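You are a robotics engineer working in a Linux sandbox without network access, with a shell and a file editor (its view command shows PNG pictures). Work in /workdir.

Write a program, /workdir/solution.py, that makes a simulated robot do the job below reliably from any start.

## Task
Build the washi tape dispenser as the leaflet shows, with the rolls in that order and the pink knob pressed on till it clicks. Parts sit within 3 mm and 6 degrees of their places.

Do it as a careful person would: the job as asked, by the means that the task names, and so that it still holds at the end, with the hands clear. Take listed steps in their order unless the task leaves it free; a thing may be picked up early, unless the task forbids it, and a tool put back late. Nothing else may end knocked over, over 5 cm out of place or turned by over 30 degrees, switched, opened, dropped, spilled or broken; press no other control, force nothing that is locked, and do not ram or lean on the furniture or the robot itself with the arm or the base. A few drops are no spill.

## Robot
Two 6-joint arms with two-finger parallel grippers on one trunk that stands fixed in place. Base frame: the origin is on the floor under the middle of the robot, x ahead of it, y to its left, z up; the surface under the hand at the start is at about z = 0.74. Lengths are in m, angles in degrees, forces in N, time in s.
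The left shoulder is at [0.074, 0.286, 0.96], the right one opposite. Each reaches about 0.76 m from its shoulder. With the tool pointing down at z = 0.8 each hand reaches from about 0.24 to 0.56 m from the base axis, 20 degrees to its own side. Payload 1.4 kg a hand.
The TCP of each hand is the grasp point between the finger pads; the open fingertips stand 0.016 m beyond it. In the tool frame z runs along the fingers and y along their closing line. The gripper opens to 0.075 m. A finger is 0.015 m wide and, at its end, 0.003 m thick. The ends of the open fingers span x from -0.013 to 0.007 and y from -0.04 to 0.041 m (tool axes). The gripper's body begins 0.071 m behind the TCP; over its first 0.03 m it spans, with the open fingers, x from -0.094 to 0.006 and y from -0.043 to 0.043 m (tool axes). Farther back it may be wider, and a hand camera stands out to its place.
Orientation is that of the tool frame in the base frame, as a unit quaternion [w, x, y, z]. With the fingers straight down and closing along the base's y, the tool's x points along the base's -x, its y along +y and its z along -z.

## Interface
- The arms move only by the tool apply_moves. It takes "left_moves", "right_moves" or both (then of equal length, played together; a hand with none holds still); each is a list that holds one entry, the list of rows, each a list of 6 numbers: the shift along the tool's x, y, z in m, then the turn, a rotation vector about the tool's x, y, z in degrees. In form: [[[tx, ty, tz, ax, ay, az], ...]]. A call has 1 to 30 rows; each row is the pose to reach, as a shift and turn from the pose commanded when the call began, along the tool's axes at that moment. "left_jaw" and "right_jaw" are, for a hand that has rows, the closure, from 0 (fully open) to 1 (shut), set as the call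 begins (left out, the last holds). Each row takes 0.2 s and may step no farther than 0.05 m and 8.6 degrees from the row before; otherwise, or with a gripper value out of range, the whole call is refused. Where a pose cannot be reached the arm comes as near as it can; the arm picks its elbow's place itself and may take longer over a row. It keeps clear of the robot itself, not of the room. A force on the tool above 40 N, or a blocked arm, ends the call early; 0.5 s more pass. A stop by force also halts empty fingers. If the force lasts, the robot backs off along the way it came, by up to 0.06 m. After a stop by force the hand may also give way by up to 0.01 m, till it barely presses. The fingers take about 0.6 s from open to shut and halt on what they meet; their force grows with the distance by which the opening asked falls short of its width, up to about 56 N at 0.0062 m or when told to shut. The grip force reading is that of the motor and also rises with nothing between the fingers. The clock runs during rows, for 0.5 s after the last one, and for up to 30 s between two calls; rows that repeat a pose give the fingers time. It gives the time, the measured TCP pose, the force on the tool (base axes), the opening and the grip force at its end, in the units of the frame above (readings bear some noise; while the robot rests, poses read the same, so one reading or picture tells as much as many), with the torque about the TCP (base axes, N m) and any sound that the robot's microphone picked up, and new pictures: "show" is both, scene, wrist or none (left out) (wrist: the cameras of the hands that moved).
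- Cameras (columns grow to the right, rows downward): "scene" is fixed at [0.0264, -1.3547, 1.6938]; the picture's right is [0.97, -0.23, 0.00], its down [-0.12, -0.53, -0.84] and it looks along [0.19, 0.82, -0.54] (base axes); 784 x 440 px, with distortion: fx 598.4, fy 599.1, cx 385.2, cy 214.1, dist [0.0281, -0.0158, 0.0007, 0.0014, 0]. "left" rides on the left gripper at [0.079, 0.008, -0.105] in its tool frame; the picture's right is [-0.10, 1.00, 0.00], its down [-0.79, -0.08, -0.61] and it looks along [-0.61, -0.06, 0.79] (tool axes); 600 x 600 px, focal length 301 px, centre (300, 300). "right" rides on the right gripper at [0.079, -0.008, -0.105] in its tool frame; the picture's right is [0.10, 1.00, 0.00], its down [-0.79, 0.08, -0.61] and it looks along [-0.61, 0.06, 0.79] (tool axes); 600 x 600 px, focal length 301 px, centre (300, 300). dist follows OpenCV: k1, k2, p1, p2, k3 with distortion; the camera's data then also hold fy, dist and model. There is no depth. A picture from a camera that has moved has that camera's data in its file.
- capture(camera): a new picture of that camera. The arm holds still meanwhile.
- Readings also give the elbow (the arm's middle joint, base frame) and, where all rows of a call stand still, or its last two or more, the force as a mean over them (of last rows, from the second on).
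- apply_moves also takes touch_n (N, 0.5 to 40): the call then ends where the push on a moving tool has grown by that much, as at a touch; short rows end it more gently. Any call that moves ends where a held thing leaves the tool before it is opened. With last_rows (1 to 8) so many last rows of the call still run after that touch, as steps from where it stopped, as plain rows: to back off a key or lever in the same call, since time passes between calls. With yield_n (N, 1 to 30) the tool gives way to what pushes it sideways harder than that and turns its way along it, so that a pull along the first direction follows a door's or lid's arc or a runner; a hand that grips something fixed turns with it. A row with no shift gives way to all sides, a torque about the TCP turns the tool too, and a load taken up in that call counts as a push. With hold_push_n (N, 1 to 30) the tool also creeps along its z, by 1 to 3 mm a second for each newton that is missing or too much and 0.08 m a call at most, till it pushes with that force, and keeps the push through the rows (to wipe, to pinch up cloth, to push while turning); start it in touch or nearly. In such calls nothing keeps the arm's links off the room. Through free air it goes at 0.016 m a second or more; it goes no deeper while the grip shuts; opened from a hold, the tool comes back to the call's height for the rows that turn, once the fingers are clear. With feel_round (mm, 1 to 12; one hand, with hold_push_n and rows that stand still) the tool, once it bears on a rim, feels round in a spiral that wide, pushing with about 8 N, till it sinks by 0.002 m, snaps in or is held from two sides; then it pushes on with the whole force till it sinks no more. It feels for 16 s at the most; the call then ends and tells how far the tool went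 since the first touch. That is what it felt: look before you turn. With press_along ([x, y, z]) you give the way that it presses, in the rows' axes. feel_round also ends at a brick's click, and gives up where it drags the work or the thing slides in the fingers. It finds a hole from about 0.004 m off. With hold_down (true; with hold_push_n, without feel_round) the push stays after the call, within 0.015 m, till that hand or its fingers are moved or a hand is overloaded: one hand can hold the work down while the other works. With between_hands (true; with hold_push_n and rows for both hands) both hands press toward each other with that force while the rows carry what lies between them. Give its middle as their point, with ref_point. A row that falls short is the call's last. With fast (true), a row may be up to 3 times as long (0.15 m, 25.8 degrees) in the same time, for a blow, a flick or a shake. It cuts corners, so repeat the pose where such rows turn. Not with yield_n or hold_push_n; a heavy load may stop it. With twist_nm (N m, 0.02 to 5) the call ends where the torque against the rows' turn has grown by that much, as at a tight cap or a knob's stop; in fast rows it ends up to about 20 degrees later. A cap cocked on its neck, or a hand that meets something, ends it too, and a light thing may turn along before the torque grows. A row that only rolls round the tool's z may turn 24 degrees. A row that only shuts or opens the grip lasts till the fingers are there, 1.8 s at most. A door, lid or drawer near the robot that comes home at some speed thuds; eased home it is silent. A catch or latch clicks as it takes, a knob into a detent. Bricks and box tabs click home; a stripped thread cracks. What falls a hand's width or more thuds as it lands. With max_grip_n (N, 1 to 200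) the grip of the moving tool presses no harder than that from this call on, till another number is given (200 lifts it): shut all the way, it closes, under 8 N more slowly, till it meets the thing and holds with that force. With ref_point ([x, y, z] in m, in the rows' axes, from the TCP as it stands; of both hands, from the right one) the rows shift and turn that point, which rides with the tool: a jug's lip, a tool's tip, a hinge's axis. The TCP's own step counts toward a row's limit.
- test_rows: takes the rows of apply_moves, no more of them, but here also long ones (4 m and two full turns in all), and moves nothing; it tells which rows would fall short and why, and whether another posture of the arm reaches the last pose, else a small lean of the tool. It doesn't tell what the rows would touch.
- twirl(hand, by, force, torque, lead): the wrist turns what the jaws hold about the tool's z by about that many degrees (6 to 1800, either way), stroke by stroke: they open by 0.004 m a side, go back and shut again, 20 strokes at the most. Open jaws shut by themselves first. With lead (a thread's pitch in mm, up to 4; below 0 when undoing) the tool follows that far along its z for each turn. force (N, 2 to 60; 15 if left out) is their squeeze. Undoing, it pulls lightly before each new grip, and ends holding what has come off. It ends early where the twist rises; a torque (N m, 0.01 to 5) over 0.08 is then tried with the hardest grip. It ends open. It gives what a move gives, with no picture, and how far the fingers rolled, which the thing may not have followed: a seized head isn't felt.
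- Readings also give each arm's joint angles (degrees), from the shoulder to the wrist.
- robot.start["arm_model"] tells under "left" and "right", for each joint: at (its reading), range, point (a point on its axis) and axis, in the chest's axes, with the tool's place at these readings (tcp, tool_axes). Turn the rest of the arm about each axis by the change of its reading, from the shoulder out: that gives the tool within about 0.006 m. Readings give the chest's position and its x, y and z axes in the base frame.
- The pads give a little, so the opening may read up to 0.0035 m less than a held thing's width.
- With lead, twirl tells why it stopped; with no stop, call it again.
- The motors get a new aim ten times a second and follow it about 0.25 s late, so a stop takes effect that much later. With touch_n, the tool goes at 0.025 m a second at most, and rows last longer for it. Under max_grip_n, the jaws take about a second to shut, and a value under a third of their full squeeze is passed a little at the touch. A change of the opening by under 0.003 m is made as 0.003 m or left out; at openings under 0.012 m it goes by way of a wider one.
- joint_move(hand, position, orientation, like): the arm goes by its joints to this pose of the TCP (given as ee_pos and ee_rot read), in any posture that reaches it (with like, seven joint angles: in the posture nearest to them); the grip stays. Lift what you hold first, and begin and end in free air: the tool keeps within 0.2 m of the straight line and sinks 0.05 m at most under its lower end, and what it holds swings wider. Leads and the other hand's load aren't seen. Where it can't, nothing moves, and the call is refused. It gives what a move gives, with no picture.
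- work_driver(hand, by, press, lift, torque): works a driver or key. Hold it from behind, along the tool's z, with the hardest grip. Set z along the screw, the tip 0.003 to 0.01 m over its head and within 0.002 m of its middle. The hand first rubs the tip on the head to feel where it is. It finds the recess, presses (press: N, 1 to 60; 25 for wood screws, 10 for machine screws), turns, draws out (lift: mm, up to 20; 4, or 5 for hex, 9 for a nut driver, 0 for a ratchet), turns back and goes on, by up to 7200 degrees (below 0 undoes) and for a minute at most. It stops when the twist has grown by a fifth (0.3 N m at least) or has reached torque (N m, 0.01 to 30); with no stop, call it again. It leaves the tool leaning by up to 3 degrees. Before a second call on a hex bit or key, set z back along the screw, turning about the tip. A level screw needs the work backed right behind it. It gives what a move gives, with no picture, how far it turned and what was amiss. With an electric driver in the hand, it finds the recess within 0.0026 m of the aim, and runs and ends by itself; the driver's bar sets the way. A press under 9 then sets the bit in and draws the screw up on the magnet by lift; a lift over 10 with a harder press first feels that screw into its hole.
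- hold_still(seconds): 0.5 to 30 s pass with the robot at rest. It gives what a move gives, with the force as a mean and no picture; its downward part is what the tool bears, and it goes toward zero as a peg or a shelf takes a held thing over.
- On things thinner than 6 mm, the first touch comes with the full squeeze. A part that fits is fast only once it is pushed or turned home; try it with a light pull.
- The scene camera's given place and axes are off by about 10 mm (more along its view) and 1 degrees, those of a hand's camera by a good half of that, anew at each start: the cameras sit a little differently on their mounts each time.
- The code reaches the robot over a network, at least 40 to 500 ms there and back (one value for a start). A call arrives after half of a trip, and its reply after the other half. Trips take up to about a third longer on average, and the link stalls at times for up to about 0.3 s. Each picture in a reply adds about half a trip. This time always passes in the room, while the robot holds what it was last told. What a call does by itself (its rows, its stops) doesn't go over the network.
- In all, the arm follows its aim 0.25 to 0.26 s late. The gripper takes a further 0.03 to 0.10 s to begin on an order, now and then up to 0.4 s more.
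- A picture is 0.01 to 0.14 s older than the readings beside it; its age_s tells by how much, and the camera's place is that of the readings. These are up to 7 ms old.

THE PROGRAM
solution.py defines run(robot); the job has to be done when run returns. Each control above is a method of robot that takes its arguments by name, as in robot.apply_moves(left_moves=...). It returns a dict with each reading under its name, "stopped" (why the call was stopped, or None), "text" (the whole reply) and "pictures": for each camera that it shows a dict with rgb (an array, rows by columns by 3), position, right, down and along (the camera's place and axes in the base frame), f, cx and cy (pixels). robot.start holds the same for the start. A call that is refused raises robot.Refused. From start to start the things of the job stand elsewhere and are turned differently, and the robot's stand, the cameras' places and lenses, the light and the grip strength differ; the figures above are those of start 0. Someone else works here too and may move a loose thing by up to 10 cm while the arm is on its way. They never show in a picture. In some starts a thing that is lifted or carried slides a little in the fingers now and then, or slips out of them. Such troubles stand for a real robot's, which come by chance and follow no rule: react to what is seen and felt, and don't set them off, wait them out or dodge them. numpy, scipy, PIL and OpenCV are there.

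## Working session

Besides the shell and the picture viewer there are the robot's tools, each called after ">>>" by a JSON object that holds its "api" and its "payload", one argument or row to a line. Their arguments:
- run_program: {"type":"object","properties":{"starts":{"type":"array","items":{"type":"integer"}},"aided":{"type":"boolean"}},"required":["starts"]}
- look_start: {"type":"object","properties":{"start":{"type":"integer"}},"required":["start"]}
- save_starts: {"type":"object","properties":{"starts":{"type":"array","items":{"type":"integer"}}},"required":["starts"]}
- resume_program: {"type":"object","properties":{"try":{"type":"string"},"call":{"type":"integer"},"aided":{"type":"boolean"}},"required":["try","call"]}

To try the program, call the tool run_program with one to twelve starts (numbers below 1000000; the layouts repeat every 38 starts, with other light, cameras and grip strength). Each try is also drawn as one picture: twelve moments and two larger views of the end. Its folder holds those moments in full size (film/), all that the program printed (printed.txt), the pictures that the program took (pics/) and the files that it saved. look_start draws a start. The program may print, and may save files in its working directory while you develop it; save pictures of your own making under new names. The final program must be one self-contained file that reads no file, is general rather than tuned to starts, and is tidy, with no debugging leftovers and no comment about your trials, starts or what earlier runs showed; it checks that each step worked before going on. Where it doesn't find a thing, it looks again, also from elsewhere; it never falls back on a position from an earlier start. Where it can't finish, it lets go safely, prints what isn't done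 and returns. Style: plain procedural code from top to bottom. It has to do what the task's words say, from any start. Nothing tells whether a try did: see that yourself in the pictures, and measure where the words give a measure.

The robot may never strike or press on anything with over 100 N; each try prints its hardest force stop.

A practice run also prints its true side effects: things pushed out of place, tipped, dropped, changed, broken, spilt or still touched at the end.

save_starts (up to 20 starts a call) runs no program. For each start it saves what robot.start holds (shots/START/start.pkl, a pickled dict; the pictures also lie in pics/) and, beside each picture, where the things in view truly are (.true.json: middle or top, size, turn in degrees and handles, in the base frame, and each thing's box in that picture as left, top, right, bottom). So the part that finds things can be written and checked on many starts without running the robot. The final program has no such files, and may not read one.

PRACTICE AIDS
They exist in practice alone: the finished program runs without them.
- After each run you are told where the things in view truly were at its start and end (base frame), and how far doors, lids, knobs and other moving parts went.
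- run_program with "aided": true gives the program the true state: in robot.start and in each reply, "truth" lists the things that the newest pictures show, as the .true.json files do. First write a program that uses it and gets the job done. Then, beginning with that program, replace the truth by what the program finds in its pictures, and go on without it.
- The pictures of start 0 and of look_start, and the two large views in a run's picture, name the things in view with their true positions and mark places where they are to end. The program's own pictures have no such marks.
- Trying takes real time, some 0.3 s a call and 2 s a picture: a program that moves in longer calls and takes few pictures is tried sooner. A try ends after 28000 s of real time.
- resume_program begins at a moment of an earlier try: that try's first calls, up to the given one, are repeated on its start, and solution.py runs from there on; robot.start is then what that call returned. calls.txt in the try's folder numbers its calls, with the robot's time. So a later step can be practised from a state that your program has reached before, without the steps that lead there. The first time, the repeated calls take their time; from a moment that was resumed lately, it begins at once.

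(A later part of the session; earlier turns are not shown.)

```bash
cd /workdir && cat src/h_hands.py
```

```text
# ---------------------------------------------------------------- picking and placing

SEARCH = [(x * MM, z * MM) for x, z in ((0, 0), (0, 0.5), (0, -0.5), (0, 1.5), (0, 0), (1, 0), (-1, 0), (0, -1.5), (0, 0), (1, 1), (-1, 1), (0, 2.5), (0, -2.5))]


def close_views(robot, hand, point, count):
    """Views of a point from unlike sides, each with the point clear of the fingers."""
    turns = products(rz(np.arange(-80, 81, 20)), ry(-np.arange(-30, 61, 10)) @ DOWN)
    tools = shift(*point) @ products(turns, shift(z=[-0.13, -0.2]))
    q = angles_for(hand, tools)
    able = (leeway(hand, q) > 4) & (tools[:, 2, 3] > BOARD_TOP + 0.11)
    if able.any():
        able[able] = arm_clearance(hand, q[able], arms[hand]["width"], obstacles(hand), load_of(hand)) > 0.02
    tools, cost = tools[able], (0.3 * reach_cost(hand, tools, UP) + 3 * tools[:, 2, 2] + 8 * distance(tools, shift(*point)))[able]
    views = []
    for _ in range(count if able.any() else 0):
        target = tools[cost.argmin()]
        cost = cost + 3 * np.exp(-distance(tools @ arms[hand]["mount"], target @ arms[hand]["mount"]) / 0.08)
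        views.append(look_from(robot, hand, target))
    return [view for view in views if view is not None]


def nearest_hands(T):
    return sorted(HANDS, key=lambda hand: (held_by(hand) is not None, -SIDE[hand] * (T - where("base"))[1, 3]))


def agreed(views, name, T):
    """A pose near T that suits several views, and how sure that is."""
    for view in views + views[:1]:
        fitted, sureness = measure(view, name, T, (6, 6, 6, 8, 8, 8), search=True)
        T = fitted if sureness > 0.3 else T
    return np.mean(sorted(measure(view, name, T, (1.5, 1.5, 1.5, 1, 1, 1))[1] for view in views)[-2:]), T


def pin_down(robot, hand, name, T):
    """Looks closely around the pose T for a part, however it lies. Returns those views; its pose is noted if it shows."""
    what = things[name]["kind"]
    views = close_views(robot, hand, np.r_[T[:2, 3], BOARD_TOP], 3)
    best_sureness = 0.55
    for stage in range(3 if len(views) > 1 else 0):
        if stage == 0:
            candidates = [T, where("base") @ GOALS[name]]
        else:
            rests, heights = (what["rests"], [0]) if stage == 1 else (what["rests"] + what["leans"], [0, 0.016, 0.03, 0.055])
            candidates = [U for _, U in sightings(views, name, rests, heights)[:6]]
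        for sureness, U in [agreed(views, name, U) for U in candidates]:
            log("agreed", name, stage, sureness, dp(U))
            if sureness > best_sureness:
                best_sureness, things[name]["pose"] = sureness, U
        if best_sureness > 0.75:
            break
    return views


def find(robot, name):
    """Searches for a part that is not where it was: near that place first, then all over the table."""
    thing = things[name]
    for hand in nearest_hands(thing["last"]):
        park(robot, OTHER[hand])
        set_jaw(robot, hand, FULL_OPENING)
        views = pin_down(robot, hand, name, thing["last"])
        if thing["pose"] is None:
            views += overviews(robot, hand)
            for _, T in sightings(views, name, thing["kind"]["rests"] + thing["kind"]["leans"])[:2]:
                if thing["pose"] is None:
                    pin_down(robot, hand, name, T)
        if thing["pose"] is not None:
            return
    raise Failed(f"the {name} is not in sight")


def assembly():
    """The names and solids of the base and of the cheeks in it."""
    cheeks = [name for name in ("left cheek", "right cheek") if things[name]["on"] == "base"]
    return ["base"] + cheeks, BASE["solids"] + [moved(body, GOALS[name][:3, 3]) for name in cheeks for body in CHEEK["solids"]]


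def see_base(view):
    """Measures where the base stands, by its own edges and those of the cheeks in it."""
    names, solids = assembly()
    others = surroundings(view, *names)
    T, share = fit(view, solids, where("base"), others, (3, 3, 2, 1, 1, 1.5), reaches=(10, 5, 3))
    log("base", share, dp(inv(where("base")) @ T))
    if share < 0.78:
        far, far_share = fit(view, solids, where("base"), others, (8, 8, 3, 1, 1, 4), reaches=(26, 18, 10, 5, 3))
        log("base wide", far_share, dp(inv(where("base")) @ far))
        if far_share > share + 0.05:
            T, share = far, far_share
    things["base"]["seen"] = share > 0.55
    if not things["base"]["seen"]:
        raise Failed("the base is not where it was")
    record("base", T)


def find_base_again(robot):
    """Searches for the base around its last place."""
    names, solids = assembly()
    last, steps = where("base"), np.arange(-0.11, 0.111, 0.003)
    candidates = products(shift(*np.meshgrid(steps, steps)).reshape(-1, 4, 4) @ last, rz(np.arange(-30, 31, 3)))
    for hand in nearest_hands(last):
        park(robot, OTHER[hand])
        for view in close_views(robot, hand, last[:3, 3], 3):
            record("base", last)
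            record("base", best_of(view, solids, last, candidates, surroundings(view, *names)))
            try:
                return see_base(view)
            except Failed:
                record("base", last)
    raise Failed("the base is not in sight")


def see_grip(view, name, least_share=0.6):
    """Measures how a part sits in the fingers. A large slip is believed only if it suits the picture better."""
    hand, solids, others = view["hand"], things[name]["kind"]["solids"], surroundings(view, name)
    T, share = fit(view, solids, where(name), others, (1.5, 0.7, 1.5, 1, 3, 1), tool(hand), (4, 3))
    log("grip", name, share, dp(inv(tool(hand)) @ T @ inv(things[name]["pose"])))
    if share < 0.9:
        slipped, wide_share = fit(view, solids, where(name), others, (6, 0.7, 6, 1, 12, 1), tool(hand), (22, 16, 10, 5, 3))
        log("grip wide", name, wide_share, dp(inv(tool(hand)) @ slipped @ inv(things[name]["pose"])))
        if wide_share > share + 0.08:
            T, share = slipped, wide_share
    if share > least_share:
        record(name, T, hand)


def inspect(robot, hand, name, near):
    """Holds a part before the bare board, close to the pose near, and measures how it sits in the fingers."""
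    arm, grip, scene = arms[hand], things[name]["pose"], obstacles(hand)
    steps = np.arange(-0.12, 0.121, 0.03)
    tools = products(shift(*np.meshgrid(steps, steps, (0, 0.03))).reshape(-1, 4, 4) @ near @ inv(grip), ry([0, 12]))
    tools = tools[leeway(hand, angles_for(hand, tools)) > 1]
    tools = tools[arm_clearance(hand, angles_for(hand, tools), arm["width"], scene, load_of(hand)) > 0.012]
    margin = 0.02 * np.c_[np.cos(np.arange(60)), np.sin(np.arange(60)), np.zeros(60)]
    sights = carry(inv(arm["mount"]) @ grip, things[name]["kind"]["inner"][:60]) + margin
    sights /= np.linalg.norm(sights, axis=1, keepdims=True)
    merits = []
    for T in tools:
        camera = T @ arm["mount"]
        bare = abs(cast(scene[2:], camera[:3, 3], sights @ camera[:3, :3].T)[1] - np.log(SLATE)).max(1) < 0.01
        merits.append(bare.mean() - np.linalg.norm(unpose(inv(T @ grip) @ near) * [1.2, 1.2, 1.2, 0.3, 0.3, 0.3]))
    if merits:
        travel(robot, hand, tools[np.argmax(merits)])
    see_grip(snap(robot, hand), name)


def look_before_grasp(robot, hand, name, hold):
    """Brings the open fingers over a part and measures where it is."""
    set_jaw(robot, hand, hold["opening"])
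    planned = where(name)
    for _ in range(3):
        expected = where(name)
        travel(robot, hand, shift(*hold["retreat"]) @ expected @ hold["tool"])
        view = snap(robot, hand)
        T, sureness = measure(view, name, expected, (5, 5, 1.5, 4, 4, 5), search=True)
        if sureness < 0.5:
            lose(name)
            raise Failed(f"the {name} is not where it was")
        record(name, T)
        if name == "knob" and hole_in_sight(view, T) == ((inv(T) @ view["camera"])[1, 3] < 0):
            record(name, T @ rz(180))
            raise Failed("the knob lies the other way round")
        if distance(T, planned) > 0.014:
            raise Failed(f"the {name} has moved")
        if distance(T, expected) < 5 * MM:
            return


def pick(robot, hand, name, hold):
    park(robot, OTHER[hand])
    things[name]["tried"].append((hand, hold["key"]))
    look_before_grasp(robot, hand, name, hold)
    target = where(name) @ hold["tool"]
    slide(robot, hand, target)
    settle(robot, hand, target, 1.6 * MM, 2)
    log("at grasp", dp(inv(target) @ tool(hand)))
    set_jaw(robot, hand, 0, things[name]["kind"]["squeeze"])
    width = arms[hand]["width"]
    log("width", width / MM, hold["width"] / MM)
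    if not hold["width"] - 5 * MM < width < (hold["opening"] - 2 * MM if "aligned" in hold else hold["width"] + 3 * MM):
        lose(name)
        raise Failed(f"the fingers missed the {name}")
    x, _, z, _, pitch, _ = unpose(inv(tool(hand)) @ target)
    grip = inv(hold["aligned"] if "aligned" in hold and width < hold["width"] + 2 * MM else hold["tool"])
    things[name].update(on=hand, width=width, pose=pose([x, 0, z, 0, pitch, 0]) @ grip)
    draw_off(robot, hand)
    slide(robot, hand, shift(*hold["retreat"]) @ tool(hand))


def offset(name):
    """How far a part is from its goal, along the base's axes."""
    return (inv(where("base")) @ where(name) - GOALS[name])[:3, 3]


def draw_off(robot, hand):
    """If the hand has the dowel or the knob part of the way on, it draws it off along the axle."""
    name = held_by(hand)
    if name in ("dowel", "knob"):
        x, y, z = offset(name)
        out = things[name]["kind"]["approach"][1]
        if np.hypot(x, z) < 0.015 and -0.3 < y / out < 0.97:
            slide(robot, hand, shift(*where("base")[:3, :3] @ [0, out - y, 0]) @ tool(hand), pace=0.2)


def present_hold(hand):
    return dict(tool=inv(things[held_by(hand)]["pose"]), width=arms[hand]["width"])


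def carrying_pose(hand, name, T, approach, play):
    """The part's pose, alike to T by symmetry, at which the hand that has it is most at ease."""
    return best_hold(hand, name, T, present_hold(hand), approach, play) @ things[name]["pose"]


def bring_to(robot, hand, name, T, move=slide, **options):
    return move(robot, hand, T @ inv(things[name]["pose"]), **options)


def let_go(robot, hand, name, play, on=None):
    """Opens the fingers by some play and lifts the hand away."""
    record(name, where(name), on)
    set_jaw(robot, hand, things[name]["width"] + play)
    slide(robot, hand, shift(*UP) @ tool(hand))


def set_down(robot, hand, name, place):
    T = carrying_pose(hand, name, place, UP, PLAY)
    bring_to(robot, hand, name, shift(z=0.015) @ T, come_down)
    see_grip(snap(robot, hand), name)
    bring_to(robot, hand, name, shift(z=-MM) @ T)
    log("set down", dp(inv(shift(*T[:3, 3])) @ where(name) @ inv(T) @ shift(*T[:3, 3])))
    let_go(robot, hand, name, PLAY)


def put_away(robot, hand):
    name = held_by(hand)
    set_down(robot, hand, name, parking_place(hand, name, present_hold(hand)))


def entry(name, end, aside):
    """A part's way into its place, in the base's frame: one end of its foot goes in first and finds the end wall."""
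    axis, half, foot, depth, tilt = things[name]["kind"]["tenon"]
    along, across = np.eye(3)[axis] * end, np.eye(3)[1 - axis]
    edge = shift(*(half * along + [0, 0, foot]))
    dip = 2 * half * np.sin(tilt * DEG)
    stages = np.array([(1, -2.5, depth + 5 * MM), (1, -2.5, depth - dip - MM), (1, 1.5, depth - dip - 2 * MM),
                       (0.5, 1, depth / 2 - dip / 2 - 3 * MM), (0, 0, -4 * MM)])
    steps = [stages[0]] + [step for a, b, n in zip(stages, stages[1:], (5, 4, 3, 3)) for step in np.linspace(a, b, n + 1)[1:]]
    return np.array([shift(*(along * inward * MM * bool(tilt) + across * aside + [0, 0, height])) @ GOALS[name] @ edge
                     @ pose(np.r_[0, 0, 0, np.cross([0, 0, 1], along) * lean * tilt * DEG]) @ inv(edge) for lean, inward, height in steps])


def is_seated(name):
    """Whether a part stands in its mortise, pocket or slot."""
    X = inv(where("base")) @ where(name)
    return np.linalg.norm(offset(name)) < 3.5 * MM and abs(X[1, 1]) > 0.988 and (name in ROLLS or X[2, 2] > 0.988)


def seat(robot, hand, name):
    """Lowers a part into its mortise, pocket or slot."""
    goal = where("base") @ GOALS[name]
    spin = inv(goal) @ carrying_pose(hand, name, goal, UP, 3 * MM)

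    def tools(poses):
        return where("base") @ poses @ spin @ inv(things[name]["pose"])

    end = min((1, -1), key=lambda end: reach_cost(hand, tools(entry(name, end, 0)[0]), UP))
    for aside in np.array([0, 0, 0.5, -0.5, 0, 1, -1, 0.5, -0.5, 1.5, -1.5, 0]) * MM:
        inspect(robot, hand, name, shift(z=0.012) @ where("base") @ entry(name, end, 0)[0] @ spin)
        come_down(robot, hand, shift(z=0.008) @ tools(entry(name, end, 0)[0]))
        view = snap(robot, hand)
        see_base(view)
        see_grip(view, name, 0.8)
        way = tools(entry(name, end, aside))
        follow(robot, hand, angles_for(hand, np.concatenate([way[:1], way])))
        view = snap(robot, hand)
        see_base(view)
        log("down", name, aside / MM, offset(name) / MM, arms[hand]["force"])
        if offset(name)[2] < 4 * MM:
            break
        slide(robot, hand, shift(z=0.012) @ way[0])
    else:
        raise Failed(f"the {name} does not go in")
    let_go(robot, hand, name, 4 * MM if name in ROLLS else 11 * MM, "base")
    things[name]["pose"] = GOALS[name]
    view = snap(robot, hand)
    see_base(view)
    T, sureness = measure(view, name, where(name), (1, 1, 2, 3, 3, 3))
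    log("seated", name, sureness, dp(inv(where(name)) @ T))
    record(name, T)
    if sureness < 0.35 or not is_seated(name):
        lose(name)
        raise Failed(f"the {name} is not in its place")
    things[name].update(on="base", pose=GOALS[name])


def axle_pose(out, x=0.0, z=0.0):
    """The dowel's pose in the base's frame, so far out of its place; its tip is off by x and z at the right cheek."""
    hole = shift(AXLE_X, CHEEK_Y, AXLE_Z)
    return hole @ turn(2, x / (2 * CHEEK_Y)) @ turn(0, -z / (2 * CHEEK_Y)) @ inv(hole) @ shift(y=out) @ GOALS["dowel"]


def thread(robot, hand, name):
    """Pushes the dowel through the cheeks and rolls. Where it sticks, it is drawn back and aimed a little aside."""
    goal = where("base") @ GOALS[name]
    spin = inv(goal) @ carrying_pose(hand, name, goal, DOWEL["approach"], 3 * MM)

    def tool_for(out, x=0.0, z=0.0):
        return where("base") @ (shift(x, 0, z) @ axle_pose(out) if out > 0.13 else axle_pose(out, x, z)) @ spin @ inv(things[name]["pose"])

    inspect(robot, hand, name, shift(z=0.02) @ where("base") @ axle_pose(0.18) @ spin)
    travel(robot, hand, tool_for(0.18))
    view = snap(robot, hand)
    see_base(view)
    see_grip(view, name)
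    slide(robot, hand, tool_for(0.175))
    for out in (0.16, 0.142, 0.11, 0.08, 0.05, 0.022, 0.012, -0.001):
        for x, z in SEARCH:
            slide(robot, hand, tool_for(out, x, z), pace=0.2)
            view = snap(robot, hand)
            see_base(view)
            if out > 0.15:
                see_grip(view, name)
            log("dowel at", out, dp(inv(where("base") @ GOALS[name] @ spin) @ where(name)), arms[hand]["force"])
            if offset(name)[1] < out + 3.5 * MM:
                break
            slide(robot, hand, tool_for(offset(name)[1] + 0.008), pace=0.2)
        else:
            raise Failed("the dowel does not go through")
    let_go(robot, hand, name, 11 * MM, "base")
    things[name]["pose"] = GOALS[name]


def back_dowel(robot):
    """The left hand takes the dowel by its head and holds it home, to bear the push on the knob."""
    holds = [hold for hold in DOWEL["grasps"] if hold["final"]]
    costs, _ = hold_costs("left", dict(DOWEL, grasps=holds), where("dowel")[None], room("dowel"), UP, PLAY)
    hold = holds[np.argmin(costs[0] + [hold["cost"] for hold in holds])]
    set_jaw(robot, "left", hold["width"] + PLAY)
    travel(robot, "left", shift(*UP) @ best_hold("left", "dowel", where("dowel"), hold))
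    view = snap(robot, "left")
    see_base(view)
    T, sureness = measure(view, "dowel", where("dowel"), (0.7, 5, 0.7, 0.5, 0.1, 0.5), search=True)
    out = max(0, (T - where("dowel"))[1, 3]) * (sureness > 0.4)
    home = best_hold("left", "dowel", where("dowel"), hold)
    slide(robot, "left", shift(y=out) @ home)
    settle(robot, "left", shift(y=out) @ home, MM)
    set_jaw(robot, "left", 0, DOWEL["squeeze"])
    if abs(arms["left"]["width"] - hold["width"]) > 4 * MM:
        raise Failed("the fingers missed the dowel's head")
    if out > 2 * MM:
        slide(robot, "left", home, pace=0.1)


def push_together(robot, rests, force):
    """From their aims at rest, both hands push toward each other along the dowel's axis. False if they were stopped."""
    aims = {}
    for hand, arm in arms.items():
        point = inv(tool(hand)) @ where("dowel")
        levers = ((tool_at(hand, arm["q"] + 1e-5 * np.eye(6)) - tool(hand)) @ point)[:, :3, 3] / 1e-5
        aims[hand] = rests[hand] + levers @ where("base")[:3, :3] @ [0, -SIDE[hand], -0.1] * force / STIFFNESS
    steps = min(28, 3 + int(max(abs(aims[hand] - arms[hand]["aim"]).max() for hand in HANDS) / DEG))
    shares = np.minimum(np.arange(1, steps + 3) / steps, 1)[:, None]
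    reply = robot.apply_moves(**{hand + "_moves": rows_to(hand, arm["aim"] + shares * (aims[hand] - arm["aim"])) for hand, arm in arms.items()})
    note(reply)
    for hand, arm in arms.items():
        arm["aim"] = aims[hand]
        log_reply(hand, reply)
        if reply["stopped"]:
            take_aim(robot, hand)
    return not reply["stopped"]


def press(robot, hand, name):
    """Brings the knob onto the dowel's peg and presses it on till it clicks.

    Tilted, the knob wipes down over the peg's tip till the tip drops into its hole. Then it is set straight.
    """
    goal = where("base") @ GOALS[name]
    spin = inv(goal) @ carrying_pose(hand, name, goal, KNOB["approach"], 3 * MM)
    mouth = GOALS[name] @ shift(y=8.75 * MM)

    def tool_for(x, out, z, tilt):
        return where("base") @ shift(x * MM, -out * MM, z * MM) @ about(mouth, rx(-tilt)) @ GOALS[name] @ spin @ inv(things[name]["pose"])

    inspect(robot, hand, name, shift(0, -0.03, 0.02) @ goal @ spin)
    come_down(robot, hand, tool_for(0, 27, 0, 0))
    back_dowel(robot)
    backing = tool("left")
    sounds.clear()
    for x in (0, 0, 2, -2, 3.5, -3.5):
        slide(robot, hand, tool_for(0, 24, 0, 0), pace=0.3)
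        view = snap(robot, hand)
        see_base(view)
        see_grip(view, name)
        way = angles_for(hand, np.array([tool_for(x, *stage) for stage in ((19, 6, 12), (14, 6, 12), (5, 6, 12), (4, -6, 12), (2, -3, 0), (1, 0, 0))]))
        follow(robot, hand, way[:2], pace=0.3)
        follow(robot, hand, way[2:], pace=0.05)
        log("peck", x, offset(name) / MM, (tool("left") - backing)[1, 3] / MM)
        if offset(name)[1] - (tool("left") - backing)[1, 3] > -3.5 * MM:
            rests = {side: arms[side]["aim"] for side in HANDS}
            for force in range(8, 33, 4):
                if not push_together(robot, rests, force) or clicked():
                    break
                log("push", force, offset(name) / MM, arms["left"]["force"], arms["right"]["force"])
            push_together(robot, rests, 0)
        if clicked():
            break
    else:
        raise Failed("the knob does not click on")
    let_go(robot, hand, name, PLAY, "base")
    things[name]["pose"] = GOALS[name]
    lift_clear(robot, "left")


def clicked():
    return any("snap" in sound or "click" in sound for sound in sounds)


# ---------------------------------------------------------------- the job

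def lift_clear(robot, hand):
    """Raises a hand that is down among the things; fingers that carry nothing open a little first."""
    take_aim(robot, hand)
    if tool(hand)[2, 3] < BOARD_TOP + 0.09:
        if not held_by(hand):
            set_jaw(robot, hand, arms[hand]["width"] + 8 * MM)
        draw_off(robot, hand)
        for way in (shift(*UP) @ tool(hand), tool(hand) @ shift(z=-0.035)):
            if leeway(hand, angles_for(hand, way)) > -2:
                return slide(robot, hand, way)


def recover(robot):
    """After a failed step: frees the hands and makes sure of the base."""
    for hand in sorted(HANDS, key=lambda hand: held_by(hand) is None):
        lift_clear(robot, hand)
    if not things["base"]["seen"]:
        find_base_again(robot)
    for hand in HANDS:
        if held_by(hand):
            park(robot, OTHER[hand])
            put_away(robot, hand)


def advance(robot, name):
    """Takes a part to its place, or a step nearer to it."""
    part = (in_the_way(name) + [name])[0]
    if things[part]["pose"] is None:
        find(robot, part)
        if "tenon" in things[part]["kind"] and is_seated(part):
            things[part].update(on="base", pose=GOALS[part])
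            return
    hand, hold, stop = plan(part)
    pick(robot, hand, part, hold)
    if part != name or "aligned" in hold:
        put_away(robot, hand)
    elif stop is not None:
        set_down(robot, hand, part, stop)
    else:
        {"dowel": thread, "knob": press}.get(name, seat)(robot, hand, name)


def install(robot, name):
    trouble = None
    for _ in range(16):
        try:
            if trouble:
                recover(robot)
            trouble = None
            advance(robot, name)
        except (Failed, robot.Refused) as why:
            log("FAILED", why)
            trouble = why
        if things[name]["on"] == "base" and not trouble:
            return dump_state()
    raise Failed(trouble or f"the {name} does not get to its place")


def withdraw(robot):
    """Sets down what the hands still hold and parks them."""
    for step in (lift_clear, put_away, put_away, park):
        for hand in HANDS:
            try:
                if step is not put_away or held_by(hand):
                    step(robot, hand)
            except (Failed, robot.Refused) as why:
                log("FAILED", why)
                continue


def run(robot):
    begin(robot)
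    try:
        survey(robot)
        dump_state()
        for name in GOALS:
            install(robot, name)
    except (Failed, robot.Refused) as why:
        log("GAVE UP", why)
        print(f"Stopped, as {why}. Not in place:", ", ".join(name for name in GOALS if things[name]["on"] != "base"))
    withdraw(robot)
```

```bash
cd /workdir && cat src/e_vision.py src/f_survey.py src/z_debug.py
```

```text
# ---------------------------------------------------------------- seeing

def view_from(picture, hand):
    arm = arms[hand]
    image = cv2.GaussianBlur(picture["rgb"].astype(np.float32), (0, 0), 0.6)
    return dict(image=image, f=picture["f"], centre=np.array([picture["cx"], picture["cy"]]) - 0.5, hand=hand,
                q=arm["q"], width=arm["width"], camera=tool(hand) @ arm["mount"])


def snap(robot, hand):
    """A view from the hand's camera, taken with the arm at rest."""
    for _ in range(4):
        before = arms[hand]["motors"]
        reply = send(robot, hand, [arms[hand]["aim"]], rest=0, show="wrist")
        if abs(arms[hand]["motors"] - before).max() < 0.4 * DEG:
            break
        log("still moving", (arms[hand]["motors"] - before) / DEG)
    return log_view(view_from(reply["pictures"][hand], hand))


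def pixels(view, points):
    """Pixels of points given in the camera's frame."""
    return points[..., :2] / np.maximum(points[..., 2:], MM) * view["f"] + view["centre"]


def rays_through(view, uv):
    rays = np.c_[(uv - view["centre"]) / view["f"], np.ones(len(uv))] @ view["camera"][:3, :3].T
    return rays / np.linalg.norm(rays, axis=1, keepdims=True)


def in_picture(view, uv, border=0):
    return ((uv >= border) & (uv <= np.array(view["image"].shape[1::-1]) - 1 - border)).all(-1)


def sample(image, uv):
    uv = np.clip(np.rint(uv), 0, np.array(image.shape[1::-1]) - 1).astype(int)
    return image[uv[..., 1], uv[..., 0]]


def surroundings(view, *without):
    """What else the view shows: the room, the camera's own hand and the other arm."""
    hand = view["hand"]
    other = arms[OTHER[hand]]
    own = hand_scene(tool_at(hand, view["q"]), view["width"])[:2] + [(PALM[:1], tool_at(hand, view["q"]))]
    return [item for item in room(*without) if item[0] is not LEAFLET_ROOM] + own + hand_scene(tool(OTHER[hand]), other["width"])


def edges(view, solids, T, others, gap=2 * MM):
    """Points on the edges that should show, their normals in the picture and the step of log colour across them."""
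    X, eye = inv(view["camera"]) @ T, view["camera"][:3, 3]
    points, tangents = outline(solids, gap, inv(X)[:3, 3])
    seen = carry(X, points)
    uv = pixels(view, seen)
    along = pixels(view, carry(X, points + 0.1 * MM * tangents)) - uv
    length = np.linalg.norm(along, axis=1)
    spaced = np.diff(np.floor(np.cumsum(np.minimum(length * gap / (0.1 * MM) / 2, 1)) + 0.5), prepend=0) > 0
    keep = spaced & (seen[:, 2] > 0.03) & in_picture(view, uv, 4) & (length * seen[:, 2] > 0.02 * MM * view["f"])
    points, seen, uv, normals = points[keep], seen[keep], uv[keep], along[keep, ::-1] * [-1, 1] / length[keep, None]
    scene = [(solids, T)] + others
    keep = cast(scene, eye, rays_through(view, uv))[0] > np.linalg.norm(seen, axis=1) - MM
    points, uv, normals = points[keep], uv[keep], normals[keep]
    beside = uv + np.array([-3, -0.75, 0.75, 3])[:, None, None] * normals
    rays = rays_through(view, beside.reshape(-1, 2))
    depth, colour, owner = cast(scene, eye, rays)
    x, y, z = carry(inv(tool_at(view["hand"], view["q"])), eye + rays * np.minimum(depth, 1)[:, None]).T
    colour -= 1.3 * ((owner == 0) & (view["width"] < 0.02) & (abs(y) < 0.01) & (abs(x + 0.04) < 0.03) & (abs(z) < 0.025))[:, None]
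    steps = np.diff(colour.reshape(4, -1, 3), axis=0)
    size = np.linalg.norm(steps, axis=2)
    keep = (size[1] > 0.25) & (size[[0, 2]].max(0) < 0.5 * size[1]) & (owner.reshape(4, -1)[1:3] == 0).any(0)
    return points[keep], normals[keep], steps[1, keep]


def edge_hits(view, uv, normals, steps, reach):
    """Along each normal: where the picture has steps of the expected kind, and how strong they are."""
    offsets = np.arange(-reach - 1, reach + 2.0)
    profile = 0
    for aside in (-1.5, 0, 1.5):
        line = (uv + aside * normals[:, ::-1] * [1, -1])[:, None] + offsets[:, None] * normals[:, None]
        profile += cv2.remap(view["image"], line.astype(np.float32), None, cv2.INTER_LINEAR, borderMode=cv2.BORDER_REPLICATE) / 3
    level = cv2.blur(profile, (9, 1), borderType=cv2.BORDER_REPLICATE)[:, 1:-1] if reach > 5 else profile.mean(1, keepdims=True)
    change = (profile[:, 2:] - profile[:, :-2]) / (level + 8)
    wanted = steps - 0.8 * steps.mean(1, keepdims=True)
    wanted /= np.linalg.norm(wanted, axis=1, keepdims=True)
    size = np.linalg.norm(change, axis=2)
    strength = np.sqrt(np.maximum(np.einsum("nlc,nc->nl", change, wanted), 0) * size)
    a, b, c = strength[:, :-2], strength[:, 1:-1], strength[:, 2:]
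    peak = (b > a) & (b >= c) & (b > 0.06) & (b > 0.45 * size[:, 1:-1])
    return (offsets[2:-2] + peak * 0.5 * (a - c) / np.minimum(a - 2 * b + c, -1e-6),
            np.minimum(peak * b / (0.35 * np.linalg.norm(steps, axis=1, keepdims=True)), 1))


def fit(view, solids, expected, others, spread, axes=np.eye(4), reaches=(14, 6, 3), start=None):
    """Moves a model onto its edges in the picture. The spread (mm, degrees) about the expected pose is along the axes.

    Returns the pose and the share of its edges that were found.
    """
    turned = np.kron(np.eye(2), axes[:3, :3].T @ expected[:3, :3])
    prior = turned.T @ np.diag((np.array(spread) * ([MM] * 3 + [DEG] * 3)) ** -2.0) @ turned
    T = expected if start is None else start
    to_camera = inv(view["camera"])
    for reach in reaches:
        points, normals, steps = edges(view, solids, T, others)
        if len(points) < 10:
            return expected, 0.0
        uv = pixels(view, carry(to_camera @ T, points))
        places, strengths = edge_hits(view, uv, normals, steps, reach)
        each = np.arange(len(points))
        for width in np.geomspace(0.7 * reach, max(1, reach / 6), 6):
            X = to_camera @ T
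            seen = carry(X, points)
            misses = places - ((pixels(view, seen) - uv) * normals).sum(1, keepdims=True)
            scores = strengths / (1 + (misses / width) ** 2) ** 2
            best = scores.argmax(1)
            miss, weight = misses[each, best], scores[each, best] / width**2
            pull = np.c_[normals, -(normals * seen[:, :2]).sum(1) / seen[:, 2]] * view["f"] / seen[:, 2:] @ X[:3, :3]
            J = np.c_[pull, np.cross(points, pull)]
            T = T @ pose(np.linalg.solve(J.T @ (J * weight[:, None]) + prior, J.T @ (weight * miss) - prior @ unpose(inv(expected) @ T)))
    good = (abs(miss) < 1.2) & (strengths[each, best] > 0.2)
    log_fit(view, T, points, good)
    return T, float(good.mean())


def edge_scores(view, solids, T, candidates, others):
    """For many poses near T, how well the model's edges lie on the picture's."""
    level = np.log(cv2.GaussianBlur(view["image"], (0, 0), 2.4) + 10)
    slopes = np.stack([cv2.Sobel(level, -1, 1, 0), cv2.Sobel(level, -1, 0, 1)], -1).reshape(*level.shape[:2], 6) / 8
    points, normals, steps = edges(view, solids, T, others, 5 * MM)
    wanted = (steps[:, :, None] * normals[:, None]).reshape(-1, 6) / np.linalg.norm(steps, axis=1, keepdims=True)
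    return np.concatenate([np.clip((sample(slopes, pixels(view, carry(batch, points))) * wanted).sum(2), 0, 0.07).sum(1)
                           for batch in np.array_split(inv(view["camera"]) @ candidates, len(candidates) // 500 + 1)])


def best_of(view, solids, T, candidates, others):
    scores = edge_scores(view, solids, T, candidates, others)
    return candidates[scores.argmax()] if scores.any() else T


def levels(view):
    """The picture's log colours, with its colour cast taken out by the board's known colour."""
    if "levels" not in view:
        level = np.log(view["image"] + 5)
        uv = np.mgrid[10:600:20, 10:600:20].reshape(2, -1).T
        bare = abs(cast(surroundings(view), view["camera"][:3, 3], rays_through(view, uv))[1] - np.log(SLATE)).max(1) < 0.01
        if bare.sum() > 40:
            off = np.median(sample(level, uv[bare]) - np.log(np.array(SLATE) + 5), 0)
            level -= np.clip(off - off.mean(), -0.1, 0.1).astype(np.float32)
        view["levels"] = level
    return view["levels"]


def likeness(view, colour, shade=0.0):
    """For each pixel, from 0 to 1, how well it suits this colour; shade lets darker pixels pass."""
    if (colour, shade) not in view:
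        own = np.log(np.array(colour, np.float32) + 5)
        strength = np.linalg.norm(own - own.mean())
        hue = (own - own.mean()) / strength
        difference = levels(view) - own
        brightness = difference.mean(2)
        along, across = difference @ hue, difference @ np.cross(hue, np.ones(3, np.float32) / 3**0.5)
        tint = (along / max(0.16, 0.42 * strength)) ** 2 + (across / 0.17) ** 2
        darkest = {WHITE: -0.85, WOOD: -1.6}.get(colour, -1.3) - shade
        view[colour, shade] = (brightness > darkest) * (brightness < (0.3 if colour == WALNUT else 0.6)) / (1 + tint**3)
    return view[colour, shade]


def coloured(view, what, T, others):
    """The share of the thing that is in sight, and how well that part has its colour."""
    uv = pixels(view, carry(inv(view["camera"]) @ T, what["inner"][:150]))
    rays = rays_through(view, uv)
    _, colour, owner = cast([(what["solids"], T)] + others, view["camera"][:3, 3], rays)
    tint = colour - np.log(what["colour"])
    seen = in_picture(view, uv) & (owner == 0)
    own = seen & (np.ptp(tint, axis=1) < 0.01)
    if own.sum() < 6:
        return seen.mean(), 0.0
    return seen.mean(), np.average(sample(likeness(view, what["colour"], 0.6), uv[own]), weights=np.exp(3 * tint[own, 0]))


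def guesses(view, what, rest, yaws, count):
    """Scores and poses, best first, at which the outline of a resting thing would enclose its colour in the picture."""
    match, eye = likeness(view, what["colour"]), view["camera"][:3, 3]
    size = what["inner"].std(0).max()
    stride = 3 if size < 0.04 else 4
    near = cv2.blur(match, (9, 9)) > 0.2
    if what["hollow"]:
        near = cv2.morphologyEx(near.astype(np.uint8), cv2.MORPH_CLOSE, np.ones((91, 91), np.uint8)) > 0
    uv = np.argwhere(cv2.dilate(near.astype(np.uint8), np.ones((11, 11), np.uint8))[::stride, ::stride])[:, ::-1] * stride
    rays = rays_through(view, uv)
    rays = rays[rays[:, 2] < -0.25]
    spots = eye + rays * ((rest[2, 3] - eye[2]) / rays[:, 2:])
    spots += rays * (-BOARD_THICKNESS / rays[:, 2] * ~on_board(spots))[:, None]
    spots = spots[may_lie(what, spots, eye)]
    spots = spots[::len(spots) // 4000 + 1]
    heights = what["inner"] @ rest[2, :3]
    probes = what["inner"][heights > (np.percentile(heights, 75) if what["hollow"] or what["colour"] == WHITE else -1)][:60]
    around = np.array([np.cos(np.arange(16) * np.pi / 8), np.sin(np.arange(16) * np.pi / 8)])
    corners = np.vstack([body["corners"] for body in what["solids"]])
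    to_camera, found, chosen = inv(view["camera"]), [], []
    centres = carry(to_camera, spots)[:, None]
    for turned in rz(yaws) @ rest:
        R = to_camera[:3, :3] @ turned[:3, :3]
        score = sample(match, pixels(view, centres + probes @ R.T)).mean(1)
        likely = np.flatnonzero(score > 0.4)
        rim = pixels(view, centres[likely] + corners @ R.T)
        ring = np.take_along_axis(rim, (rim @ around).argmax(1)[..., None], 1) + 3.5 * around.T
        score = score[likely] - 0.8 * np.where(in_picture(view, ring), sample(match, ring), 0.5).mean(1)
        found += [(score[k], shift(*(spots[likely[k]] - turned[:3, 3])) @ turned) for k in np.argsort(-score)[:30]]
    for score, T in sorted(found, key=lambda item: -item[0]):
        if score > 0.35 and len(chosen) < count and all(np.linalg.norm((T - U)[:3, 3]) > 2 * size for _, U in chosen):
            chosen.append((score, T))
    return chosen


def on_board(spots, margin=0.0):
    """Whether these points are over the board; all are, as long as its place is not known."""
    boards = [T for solids, T in fixtures if solids is BOARD]
    return outside(BOARD[0], carry(inv(boards[0]), spots) * [1, 1, 0] - [0, 0, 7 * MM]) < margin if boards else spots[:, 0] > 0


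def may_lie(what, spots, eye):
    """Whether a thing may be seen at these points: not behind the leaflet, and on the board if it looks like the table."""
    x, y = spots[:, 0], spots[:, 1]
    if what is BASE:
        return (x > 0.3) & (x < 0.72) & (abs(y) < 0.35)
    if what["colour"] == WOOD:
        return on_board(spots, 5 * MM)
    far = np.linalg.norm(spots - eye, axis=1)
    hidden = cast([item for item in fixtures if item[0] is LEAFLET_ROOM], eye, (spots - eye) / far[:, None])[0] < far
    return (x > 0.15) & (x < 0.85) & (abs(y) < 0.7) & ~hidden


def hole_in_sight(view, T):
    """Whether the knob's face toward the camera shows the hole; None if the camera sees it too flat to tell."""
    X = inv(view["camera"]) @ T
    eye, t = inv(X)[:3, 3], np.arange(24) * 15 * DEG
    if abs(eye[1]) < 0.25 * np.linalg.norm(eye):
        return None
    rings = [np.c_[r * np.cos(t), np.full(24, 8.75 * np.sign(eye[1])), r * np.sin(t)] * MM for r in (1.5, 8)]
    middle, around = [np.median(sample(view["image"], pixels(view, carry(X, ring))).sum(1)) for ring in rings]
    return middle < 0.78 * around


# ---------------------------------------------------------------- calibration
# The readings are off by joint offsets, a shifted foot and a shifted camera. The open fingers in the picture tell
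# where the camera sits, and pictures of the dispenser's base from several sides tell the rest.

def begin(robot):
    start = robot.start
    for hand in HANDS:
        axes, picture = start["arm_model"][hand]["point"], start["pictures"][hand]
        foot = shift(*(np.array(start["chest position"]) + [axes[0][0], axes[0][1], axes[1][2]]))
        mount = inv(read_pose(start, hand)) @ read_camera(picture)
        arms[hand] = dict(foot=foot, true_foot=foot, offsets=np.zeros(6), mount=mount, given_mount=mount, q=np.zeros(6),
                          park=angles(inv(foot) @ shift(0.28, 0.47 * SIDE[hand], 0.97) @ DOWN), views=[])
    note(start)
    kinds = {"base": BASE, "dowel": DOWEL, "left cheek": CHEEK, "right cheek": CHEEK, "bar": BAR, "knob": KNOB, **ROLLS}
    things.update({name: dict(kind=what, on=None, pose=None, last=shift(0.4, 0, BOARD_TOP), tried=[]) for name, what in kinds.items()})
    fixtures[:] = [(PLATFORM, shift(z=arms["left"]["foot"][2, 3])), (TABLE, shift(0.6, 0, BOARD_TOP))]
    for hand in HANDS:
        take_aim(robot, hand)


def place_base(T):
    things["base"].update(pose=T, seen=True)
    fixtures[2:] = [(BOARD, T)] + [(LEAFLET_ROOM, T @ shift(0.145, y, -BOARD_THICKNESS)) for y in (-0.2, 0.2)]


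def rough_base(view, expected):
    """The base's pose in a view whose camera may be some degrees off."""
    X = inv(view["camera"]) @ expected
    sight = X[:3, 3] / np.linalg.norm(X[:3, 3])
    grid = np.arange(-0.17, 0.171, 0.012)
    turns = products(products(turn(0, grid), turn(1, grid)), np.array([pose(np.r_[0, 0, 0, sight * a * DEG]) for a in (-7, -3.5, 0, 3.5, 7)]))
    others = surroundings(view, "base")[-6:]
    T = best_of(view, BASE["solids"], expected, view["camera"] @ turns @ X, [(BOARD, expected)] + others)
    found = []
    for pockets in (0, 1, -1):
        start = T @ shift(y=pockets * POCKET_PITCH)
        found.append(fit(view, BASE["solids"], expected, [(BOARD, start)] + others, (20, 20, 20, 6, 6, 6), reaches=(16, 10, 6, 3, 3), start=start))
        if found[-1][1] > 0.93:
            break
    return max(found, key=lambda item: item[1])


def look_from(robot, hand, T):
    """The view from a tool pose, or None if the arm does not get there."""
    try:
        travel(robot, hand, T)
    except Failed:
        return None
    return snap(robot, hand)


def find_base(robot, hand):
    for x, y, pitch in ((0.38, 0.06, 18), (0.46, 0.0, 25), (0.36, 0.2, 15), (0.3, -0.03, 10)):
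        view = look_from(robot, hand, shift(x, y * SIDE[hand], 0.98) @ ry(-pitch) @ DOWN)
        if view is None:
            continue
        found = [rough_base(view, T) for _, T in guesses(view, BASE, shift(z=BOARD_TOP), range(-10, 11, 5), 2)]
        T, share = max(found, key=lambda item: item[1], default=(None, 0))
        log("first base view", share)
        if share > 0.8:
            arms[hand]["views"].append(dict(view, base=inv(view["camera"]) @ T))
            return T
    raise Failed("the dispenser's base is not in sight")


def base_views(hand, count):
    """Tool poses that show the base, as unlike each other as the arm allows."""
    turns = products(products(rz(np.arange(-100, 101, 20)), ry(-np.arange(-10, 51, 15))), rx([-25, 0, 25]) @ DOWN)
    tools = shift(*things["base"]["pose"][:3, 3]) @ products(turns, shift(x=[-0.015, -0.03], z=[-0.12, -0.19]))
    q = angles_for(hand, tools)
    q = q[(leeway(hand, q) > 8) & (tools[:, 2, 3] > BOARD_TOP + 0.10)]
    q = q[arm_clearance(hand, q, FULL_OPENING, obstacles(hand)) > 0.025]
    chosen = [arms[hand]["q"]]
    for _ in range(count):
        chosen.append(q[np.linalg.norm((q[:, None] - chosen) * [2, 1, 1, 1, 1.5, 0.7], axis=2).min(1).argmax()])
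    return tool_at(hand, np.array(sorted(chosen[1:], key=lambda q: q[5])))


def calibrate_mount(hand, views):
    """The camera's place on the hand, from the fingers' outline in the mean of some views."""
    arm = arms[hand]
    view = dict(views[0], image=np.mean([view["image"] for view in views], 0), camera=arm["given_mount"])
    shapes = [[hull(body["corners"] / MM + [0, s * view["width"] / 2 / MM, 0]) for body in FINGERS[s]] for s in (1, -1)]
    tips, roots = [[solid(shape, BLACK) for finger in shapes for shape in finger[part]] for part in (slice(2), slice(2, 3))]
    across, along = np.arange(-14, 15) * MM, np.arange(-20, 21, 2) * MM
    shifts = view["camera"] @ shift(*np.meshgrid(across, across, along)).reshape(-1, 4, 4) @ inv(view["camera"])
    T = best_of(view, tips, shift(), shifts, [(roots + PALM[:1], shift())])
    T, share = fit(view, tips, shift(), [(roots + PALM[:1], T)], (6, 6, 8, 0.4, 0.4, 0.4), reaches=(5, 3, 3), start=T)
    arm["finger_mount"] = inv(T) @ arm["given_mount"] if share > 0.5 else None
    log("mount", hand, share, unpose(inv(arm["given_mount"]) @ inv(T) @ arm["given_mount"]) / ([MM] * 3 + [DEG] * 3))


def calibrate():
    """Fits both arms' errors and the base's place to all views of the base."""
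    base = things["base"]["pose"]
    scale = np.r_[np.tile([3 * DEG] * 6 + [9 * MM] * 3 + [0.4 * DEG] * 3 + [4 * MM] * 3 + [0.5 * DEG] * 3, 2), 0.1, 0.1, 10 * DEG]
    hands = [hand for hand in HANDS if arms[hand]["views"]]
    angles_seen = {hand: np.array([view["q"] for view in arms[hand]["views"]]) for hand in hands}
    bases_seen = {hand: np.array([view["base"] for view in arms[hand]["views"]]) for hand in hands}

    def adopt(x):
        for hand, errors in zip(HANDS, (x * scale)[:36].reshape(2, 3, 6)):
            arm = arms[hand]
            arm.update(offsets=errors[0], true_foot=arm["foot"] @ pose(errors[1]), mount=arm["given_mount"] @ pose(errors[2]))
        dx, dy, yaw = (x * scale)[36:]
        return shift(base[0, 3] + dx, base[1, 3] + dy, BOARD_TOP) @ turn(2, yaw)

    def misfit(x):
        T, misses = adopt(x), [x]
        for hand in hands:
            arm = arms[hand]
            seen = tool_at(hand, angles_seen[hand]) @ arm["mount"] @ bases_seen[hand]
            misses.append((unpose(inv(T) @ seen) / ([1.0 * MM] * 3 + [0.3 * DEG] * 3)).ravel())
            if arm.get("finger_mount") is not None:
                misses.append(unpose(inv(arm["mount"]) @ arm["finger_mount"]) / ([0.7 * MM] * 3 + [0.3 * DEG] * 3))
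        return np.concatenate(misses)

    result = least_squares(misfit, np.zeros(39), loss="soft_l1", f_scale=2.0, max_nfev=25)
    place_base(adopt(result.x))
    log("calibrated", np.sqrt(np.mean(result.fun[39:] ** 2)), things["base"]["pose"][:3, 3] / MM)


def calibrate_arm(robot, hand):
    arm = arms[hand]
    T = find_base(robot, hand)
    if things["base"]["pose"] is None:
        place_base(shift(T[0, 3], T[1, 3], BOARD_TOP))
    calibrate()
    views = []
    for target in base_views(hand, 6):
        view = look_from(robot, hand, target)
        if view is None:
            continue
        views.append(view)
        T, share = rough_base(view, things["base"]["pose"])
        log("base view", share)
        if share > 0.8:
            arm["views"].append(dict(view, base=inv(view["camera"]) @ T))
            calibrate()
    calibrate_mount(hand, views)
    calibrate()


# ---------------------------------------------------------------- finding the parts

def measure(view, name, expected, spread, search=False):
    """A thing's pose near where it is expected, or with search farther off, and from 0 to 1 how surely it is there."""
    what, others = things[name]["kind"], surroundings(view, name)
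    T, share = fit(view, what["solids"], expected, others, spread, reaches=(8, 5, 3))
    if search and share < 0.9:
        far, far_share = fit(view, what["solids"], expected, others, np.array(spread) * [2, 2, 1, 2.5, 2.5, 2], reaches=(24, 16, 10, 5, 3))
        if far_share > share + 0.04:
            T, share = far, far_share
    in_sight, match = coloured(view, what, T, others)
    log("measure", name, share, in_sight, match, unpose(T @ shift(*-expected[:3, 3]) @ inv(expected @ shift(*-expected[:3, 3])))[3:] / DEG, (T - expected)[:3, 3] / MM)
    return T, share * min(1, match / (0.45 if what["hollow"] else 0.7)) * min(1, in_sight / 0.3)


def sightings(views, name, rests, heights=(0,)):
    """Where the views seem to show a loose part: pairs of sureness and pose, the surest first."""
    what, found = things[name]["kind"], []
    scene = room(name)
    taken = [item for item in scene if any(item[0] is thing["kind"]["solids"] for thing in things.values())]
    for height in heights:
        for rest, yaws in rests:
            likely = [(score - 0.5 * distance(T, view["camera"]), view, T) for view in views
                      for score, T in guesses(view, what, shift(z=BOARD_TOP + height) @ rest, yaws, 4 if what["colour"] == WOOD else 2)
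                      if clearance(carry(T, what["inner"]), taken).min() > -6 * MM
                      and clearance(carry(T, what["skin"]), scene).min() < 0.022]
            for _, view, T in sorted(likely, key=lambda item: -item[0])[:5]:
                T, sureness = measure(view, name, T, (10, 10, 1, 1, 1, 10))
                if 0.2 < sureness < 0.85:
                    tilted, tilted_sureness = measure(view, name, T, (10, 10, 8, 12, 12, 12))
                    if tilted_sureness > sureness + 0.08:
                        T, sureness = tilted, tilted_sureness - 0.08
                found.append((sureness, T))
                if sureness > 0.85 and len(heights) == 1:
                    return found[-1:]
    log("sightings", name, [(round(s, 2), (T[:3, 3] / MM).round()) for s, T in sorted(found, key=lambda item: -item[0])[:4]])
    return sorted([item for item in found if item[0] > 0.35], key=lambda item: -item[0])


def overviews(robot, hand):
    """Views of this hand's side of the table."""
    x, y, _ = fixtures[2][1][:3, 3]
    views = [look_from(robot, hand, shift(min(x + ahead, 0.56), y + aside * SIDE[hand], 0.96) @ ry(-pitch) @ DOWN)
             for ahead, aside, pitch in ((-0.17, 0.06, 0), (-0.02, 0.22, 20), (-0.17, 0.28, 0))]
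    return [view for view in views if view is not None]


def place_leaflet(views):
    base = where("base")
    places = shift(*np.meshgrid(np.arange(0.13, 0.23, 0.005), np.arange(-0.2, 0.2, 0.01)), -BOARD_THICKNESS)
    candidates = products(base @ places, rz(np.arange(-12, 13, 2)))
    scores = sum(edge_scores(view, LEAFLET, base @ shift(0.18, 0, -BOARD_THICKNESS), candidates, surroundings(view)[:-3]) for view in views)
    fixtures[3:] = [(LEAFLET_ROOM, candidates[np.argmax(scores)])]
    log("leaflet", dp(inv(base) @ fixtures[3][1]))


def survey(robot):
    views = []
    for hand in HANDS:
        park(robot, OTHER[hand])
        calibrate_arm(robot, hand)
        views += overviews(robot, hand)
    for view in views:
        view["camera"] = tool_at(view["hand"], view["q"]) @ arms[view["hand"]]["mount"]
    place_leaflet(views)
    for name, thing in list(things.items())[1:]:
        thing["pose"] = next((T for sureness, T in sightings(views, name, thing["kind"]["rests"]) if sureness > 0.55), None)
        log("spot", name, None if thing["pose"] is None else thing["pose"][:3, 3] / MM)
    cheeks = [things[hand + " cheek"] for hand in HANDS]
    if all(cheek["pose"] is not None for cheek in cheeks) and cheeks[0]["pose"][1, 3] < cheeks[1]["pose"][1, 3]:
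        cheeks[0]["pose"], cheeks[1]["pose"] = cheeks[1]["pose"], cheeks[0]["pose"]
    for name, stand in (("left cheek", CHEEK_HOLDER), ("right cheek", CHEEK_HOLDER), ("dowel", DOWEL_RESTS)):
        if things[name]["pose"] is not None:
            T = where(name)
            fixtures.append((stand, shift(*T[:3, 3]) @ turn(2, np.arctan2(-T[0, 1], T[1, 1]))))


# DEBUG
import pickle, time, os
np.set_printoptions(precision=2, suppress=True, linewidth=200)
DBG = dict(n=0, f=None, t0=time.time(), clock=0, calls=0, truth={})
def log(*a):
    if DBG['f'] is None: DBG['f'] = open('log.txt', 'w', buffering=1)
    print(f"[{DBG['calls']} {DBG['clock']:.0f}s {time.time()-DBG['t0']:.0f}r]", *[round(float(x), 2) if isinstance(x, (float, np.floating)) else x for x in a], file=DBG['f'])
def log_reply(hand, reply):
    DBG['clock'] = reply['clock']
    extra = [l for l in reply['text'].split('\n') if not l.startswith(('left_', 'right_', 'chest', 'clock', 'left joints allow', 'right joints allow', 'stops so far'))]
    if extra: log('TEXT', hand, extra)
    a = arms[hand]
    with open('moves.txt', 'a') as f: print(DBG['calls'], hand, *np.r_[a['motors'] / DEG, (a['aim'] - a['motors']) / DEG, a['force'], reply[hand + '_torque'], tool(hand)[:3, 3] / MM, a['width'] / MM, reply[hand + '_grasp_force']].round(2), file=f)
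def log_view(view):
    view['n'] = DBG['n']; DBG['n'] += 1
    log('VIEW', view['n'], view['hand'])
    cv2.imwrite(f"v{view['n']:03d}.jpg", view['image'][::-1, ::-1, ::-1].clip(0, 255).astype(np.uint8), [1, 95])
    state = dict(view={k: v for k, v in view.items() if k != 'image'}, things={n: {k: v for k, v in t.items() if k != 'kind'} for n, t in things.items()},
                 arms={h: {k: v for k, v in a.items() if k != 'views'} for h, a in arms.items()}, fixtures=[([k for k, v in globals().items() if v is s][0], T) for s, T in fixtures], calls=DBG['calls'])
    pickle.dump(state, open(f"v{view['n']:03d}.pkl", 'wb'))
    return view
def log_fit(view, T, points, good):
    if 'n' not in view: return
    with open(f"v{view['n']:03d}.fit", 'ab') as f: pickle.dump((pixels(view, carry(inv(view['camera']) @ T, points)), good), f)
def dp(T): return unpose(T) / ([MM] * 3 + [DEG] * 3)
def dump_state():
    pickle.dump(dict(things={n: {k: v for k, v in t.items() if k != 'kind'} for n, t in things.items()}, arms={h: {k: v for k, v in a.items() if k != 'views'} for h, a in arms.items()},
                fixtures=[([k for k, v in globals().items() if v is s][0], T) for s, T in fixtures]), open(f"state{DBG['calls']:03d}.pkl", 'wb'))
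    log('STATE', DBG['calls'])
class Counting:
    def __init__(s, r): s.r = r; s.start = r.start; s.Refused = r.Refused
    def __getattr__(s, k):
        f = getattr(s.r, k)
        def g(*a, **b):
            DBG['calls'] += 1
            return f(*a, **b)
        return g
```

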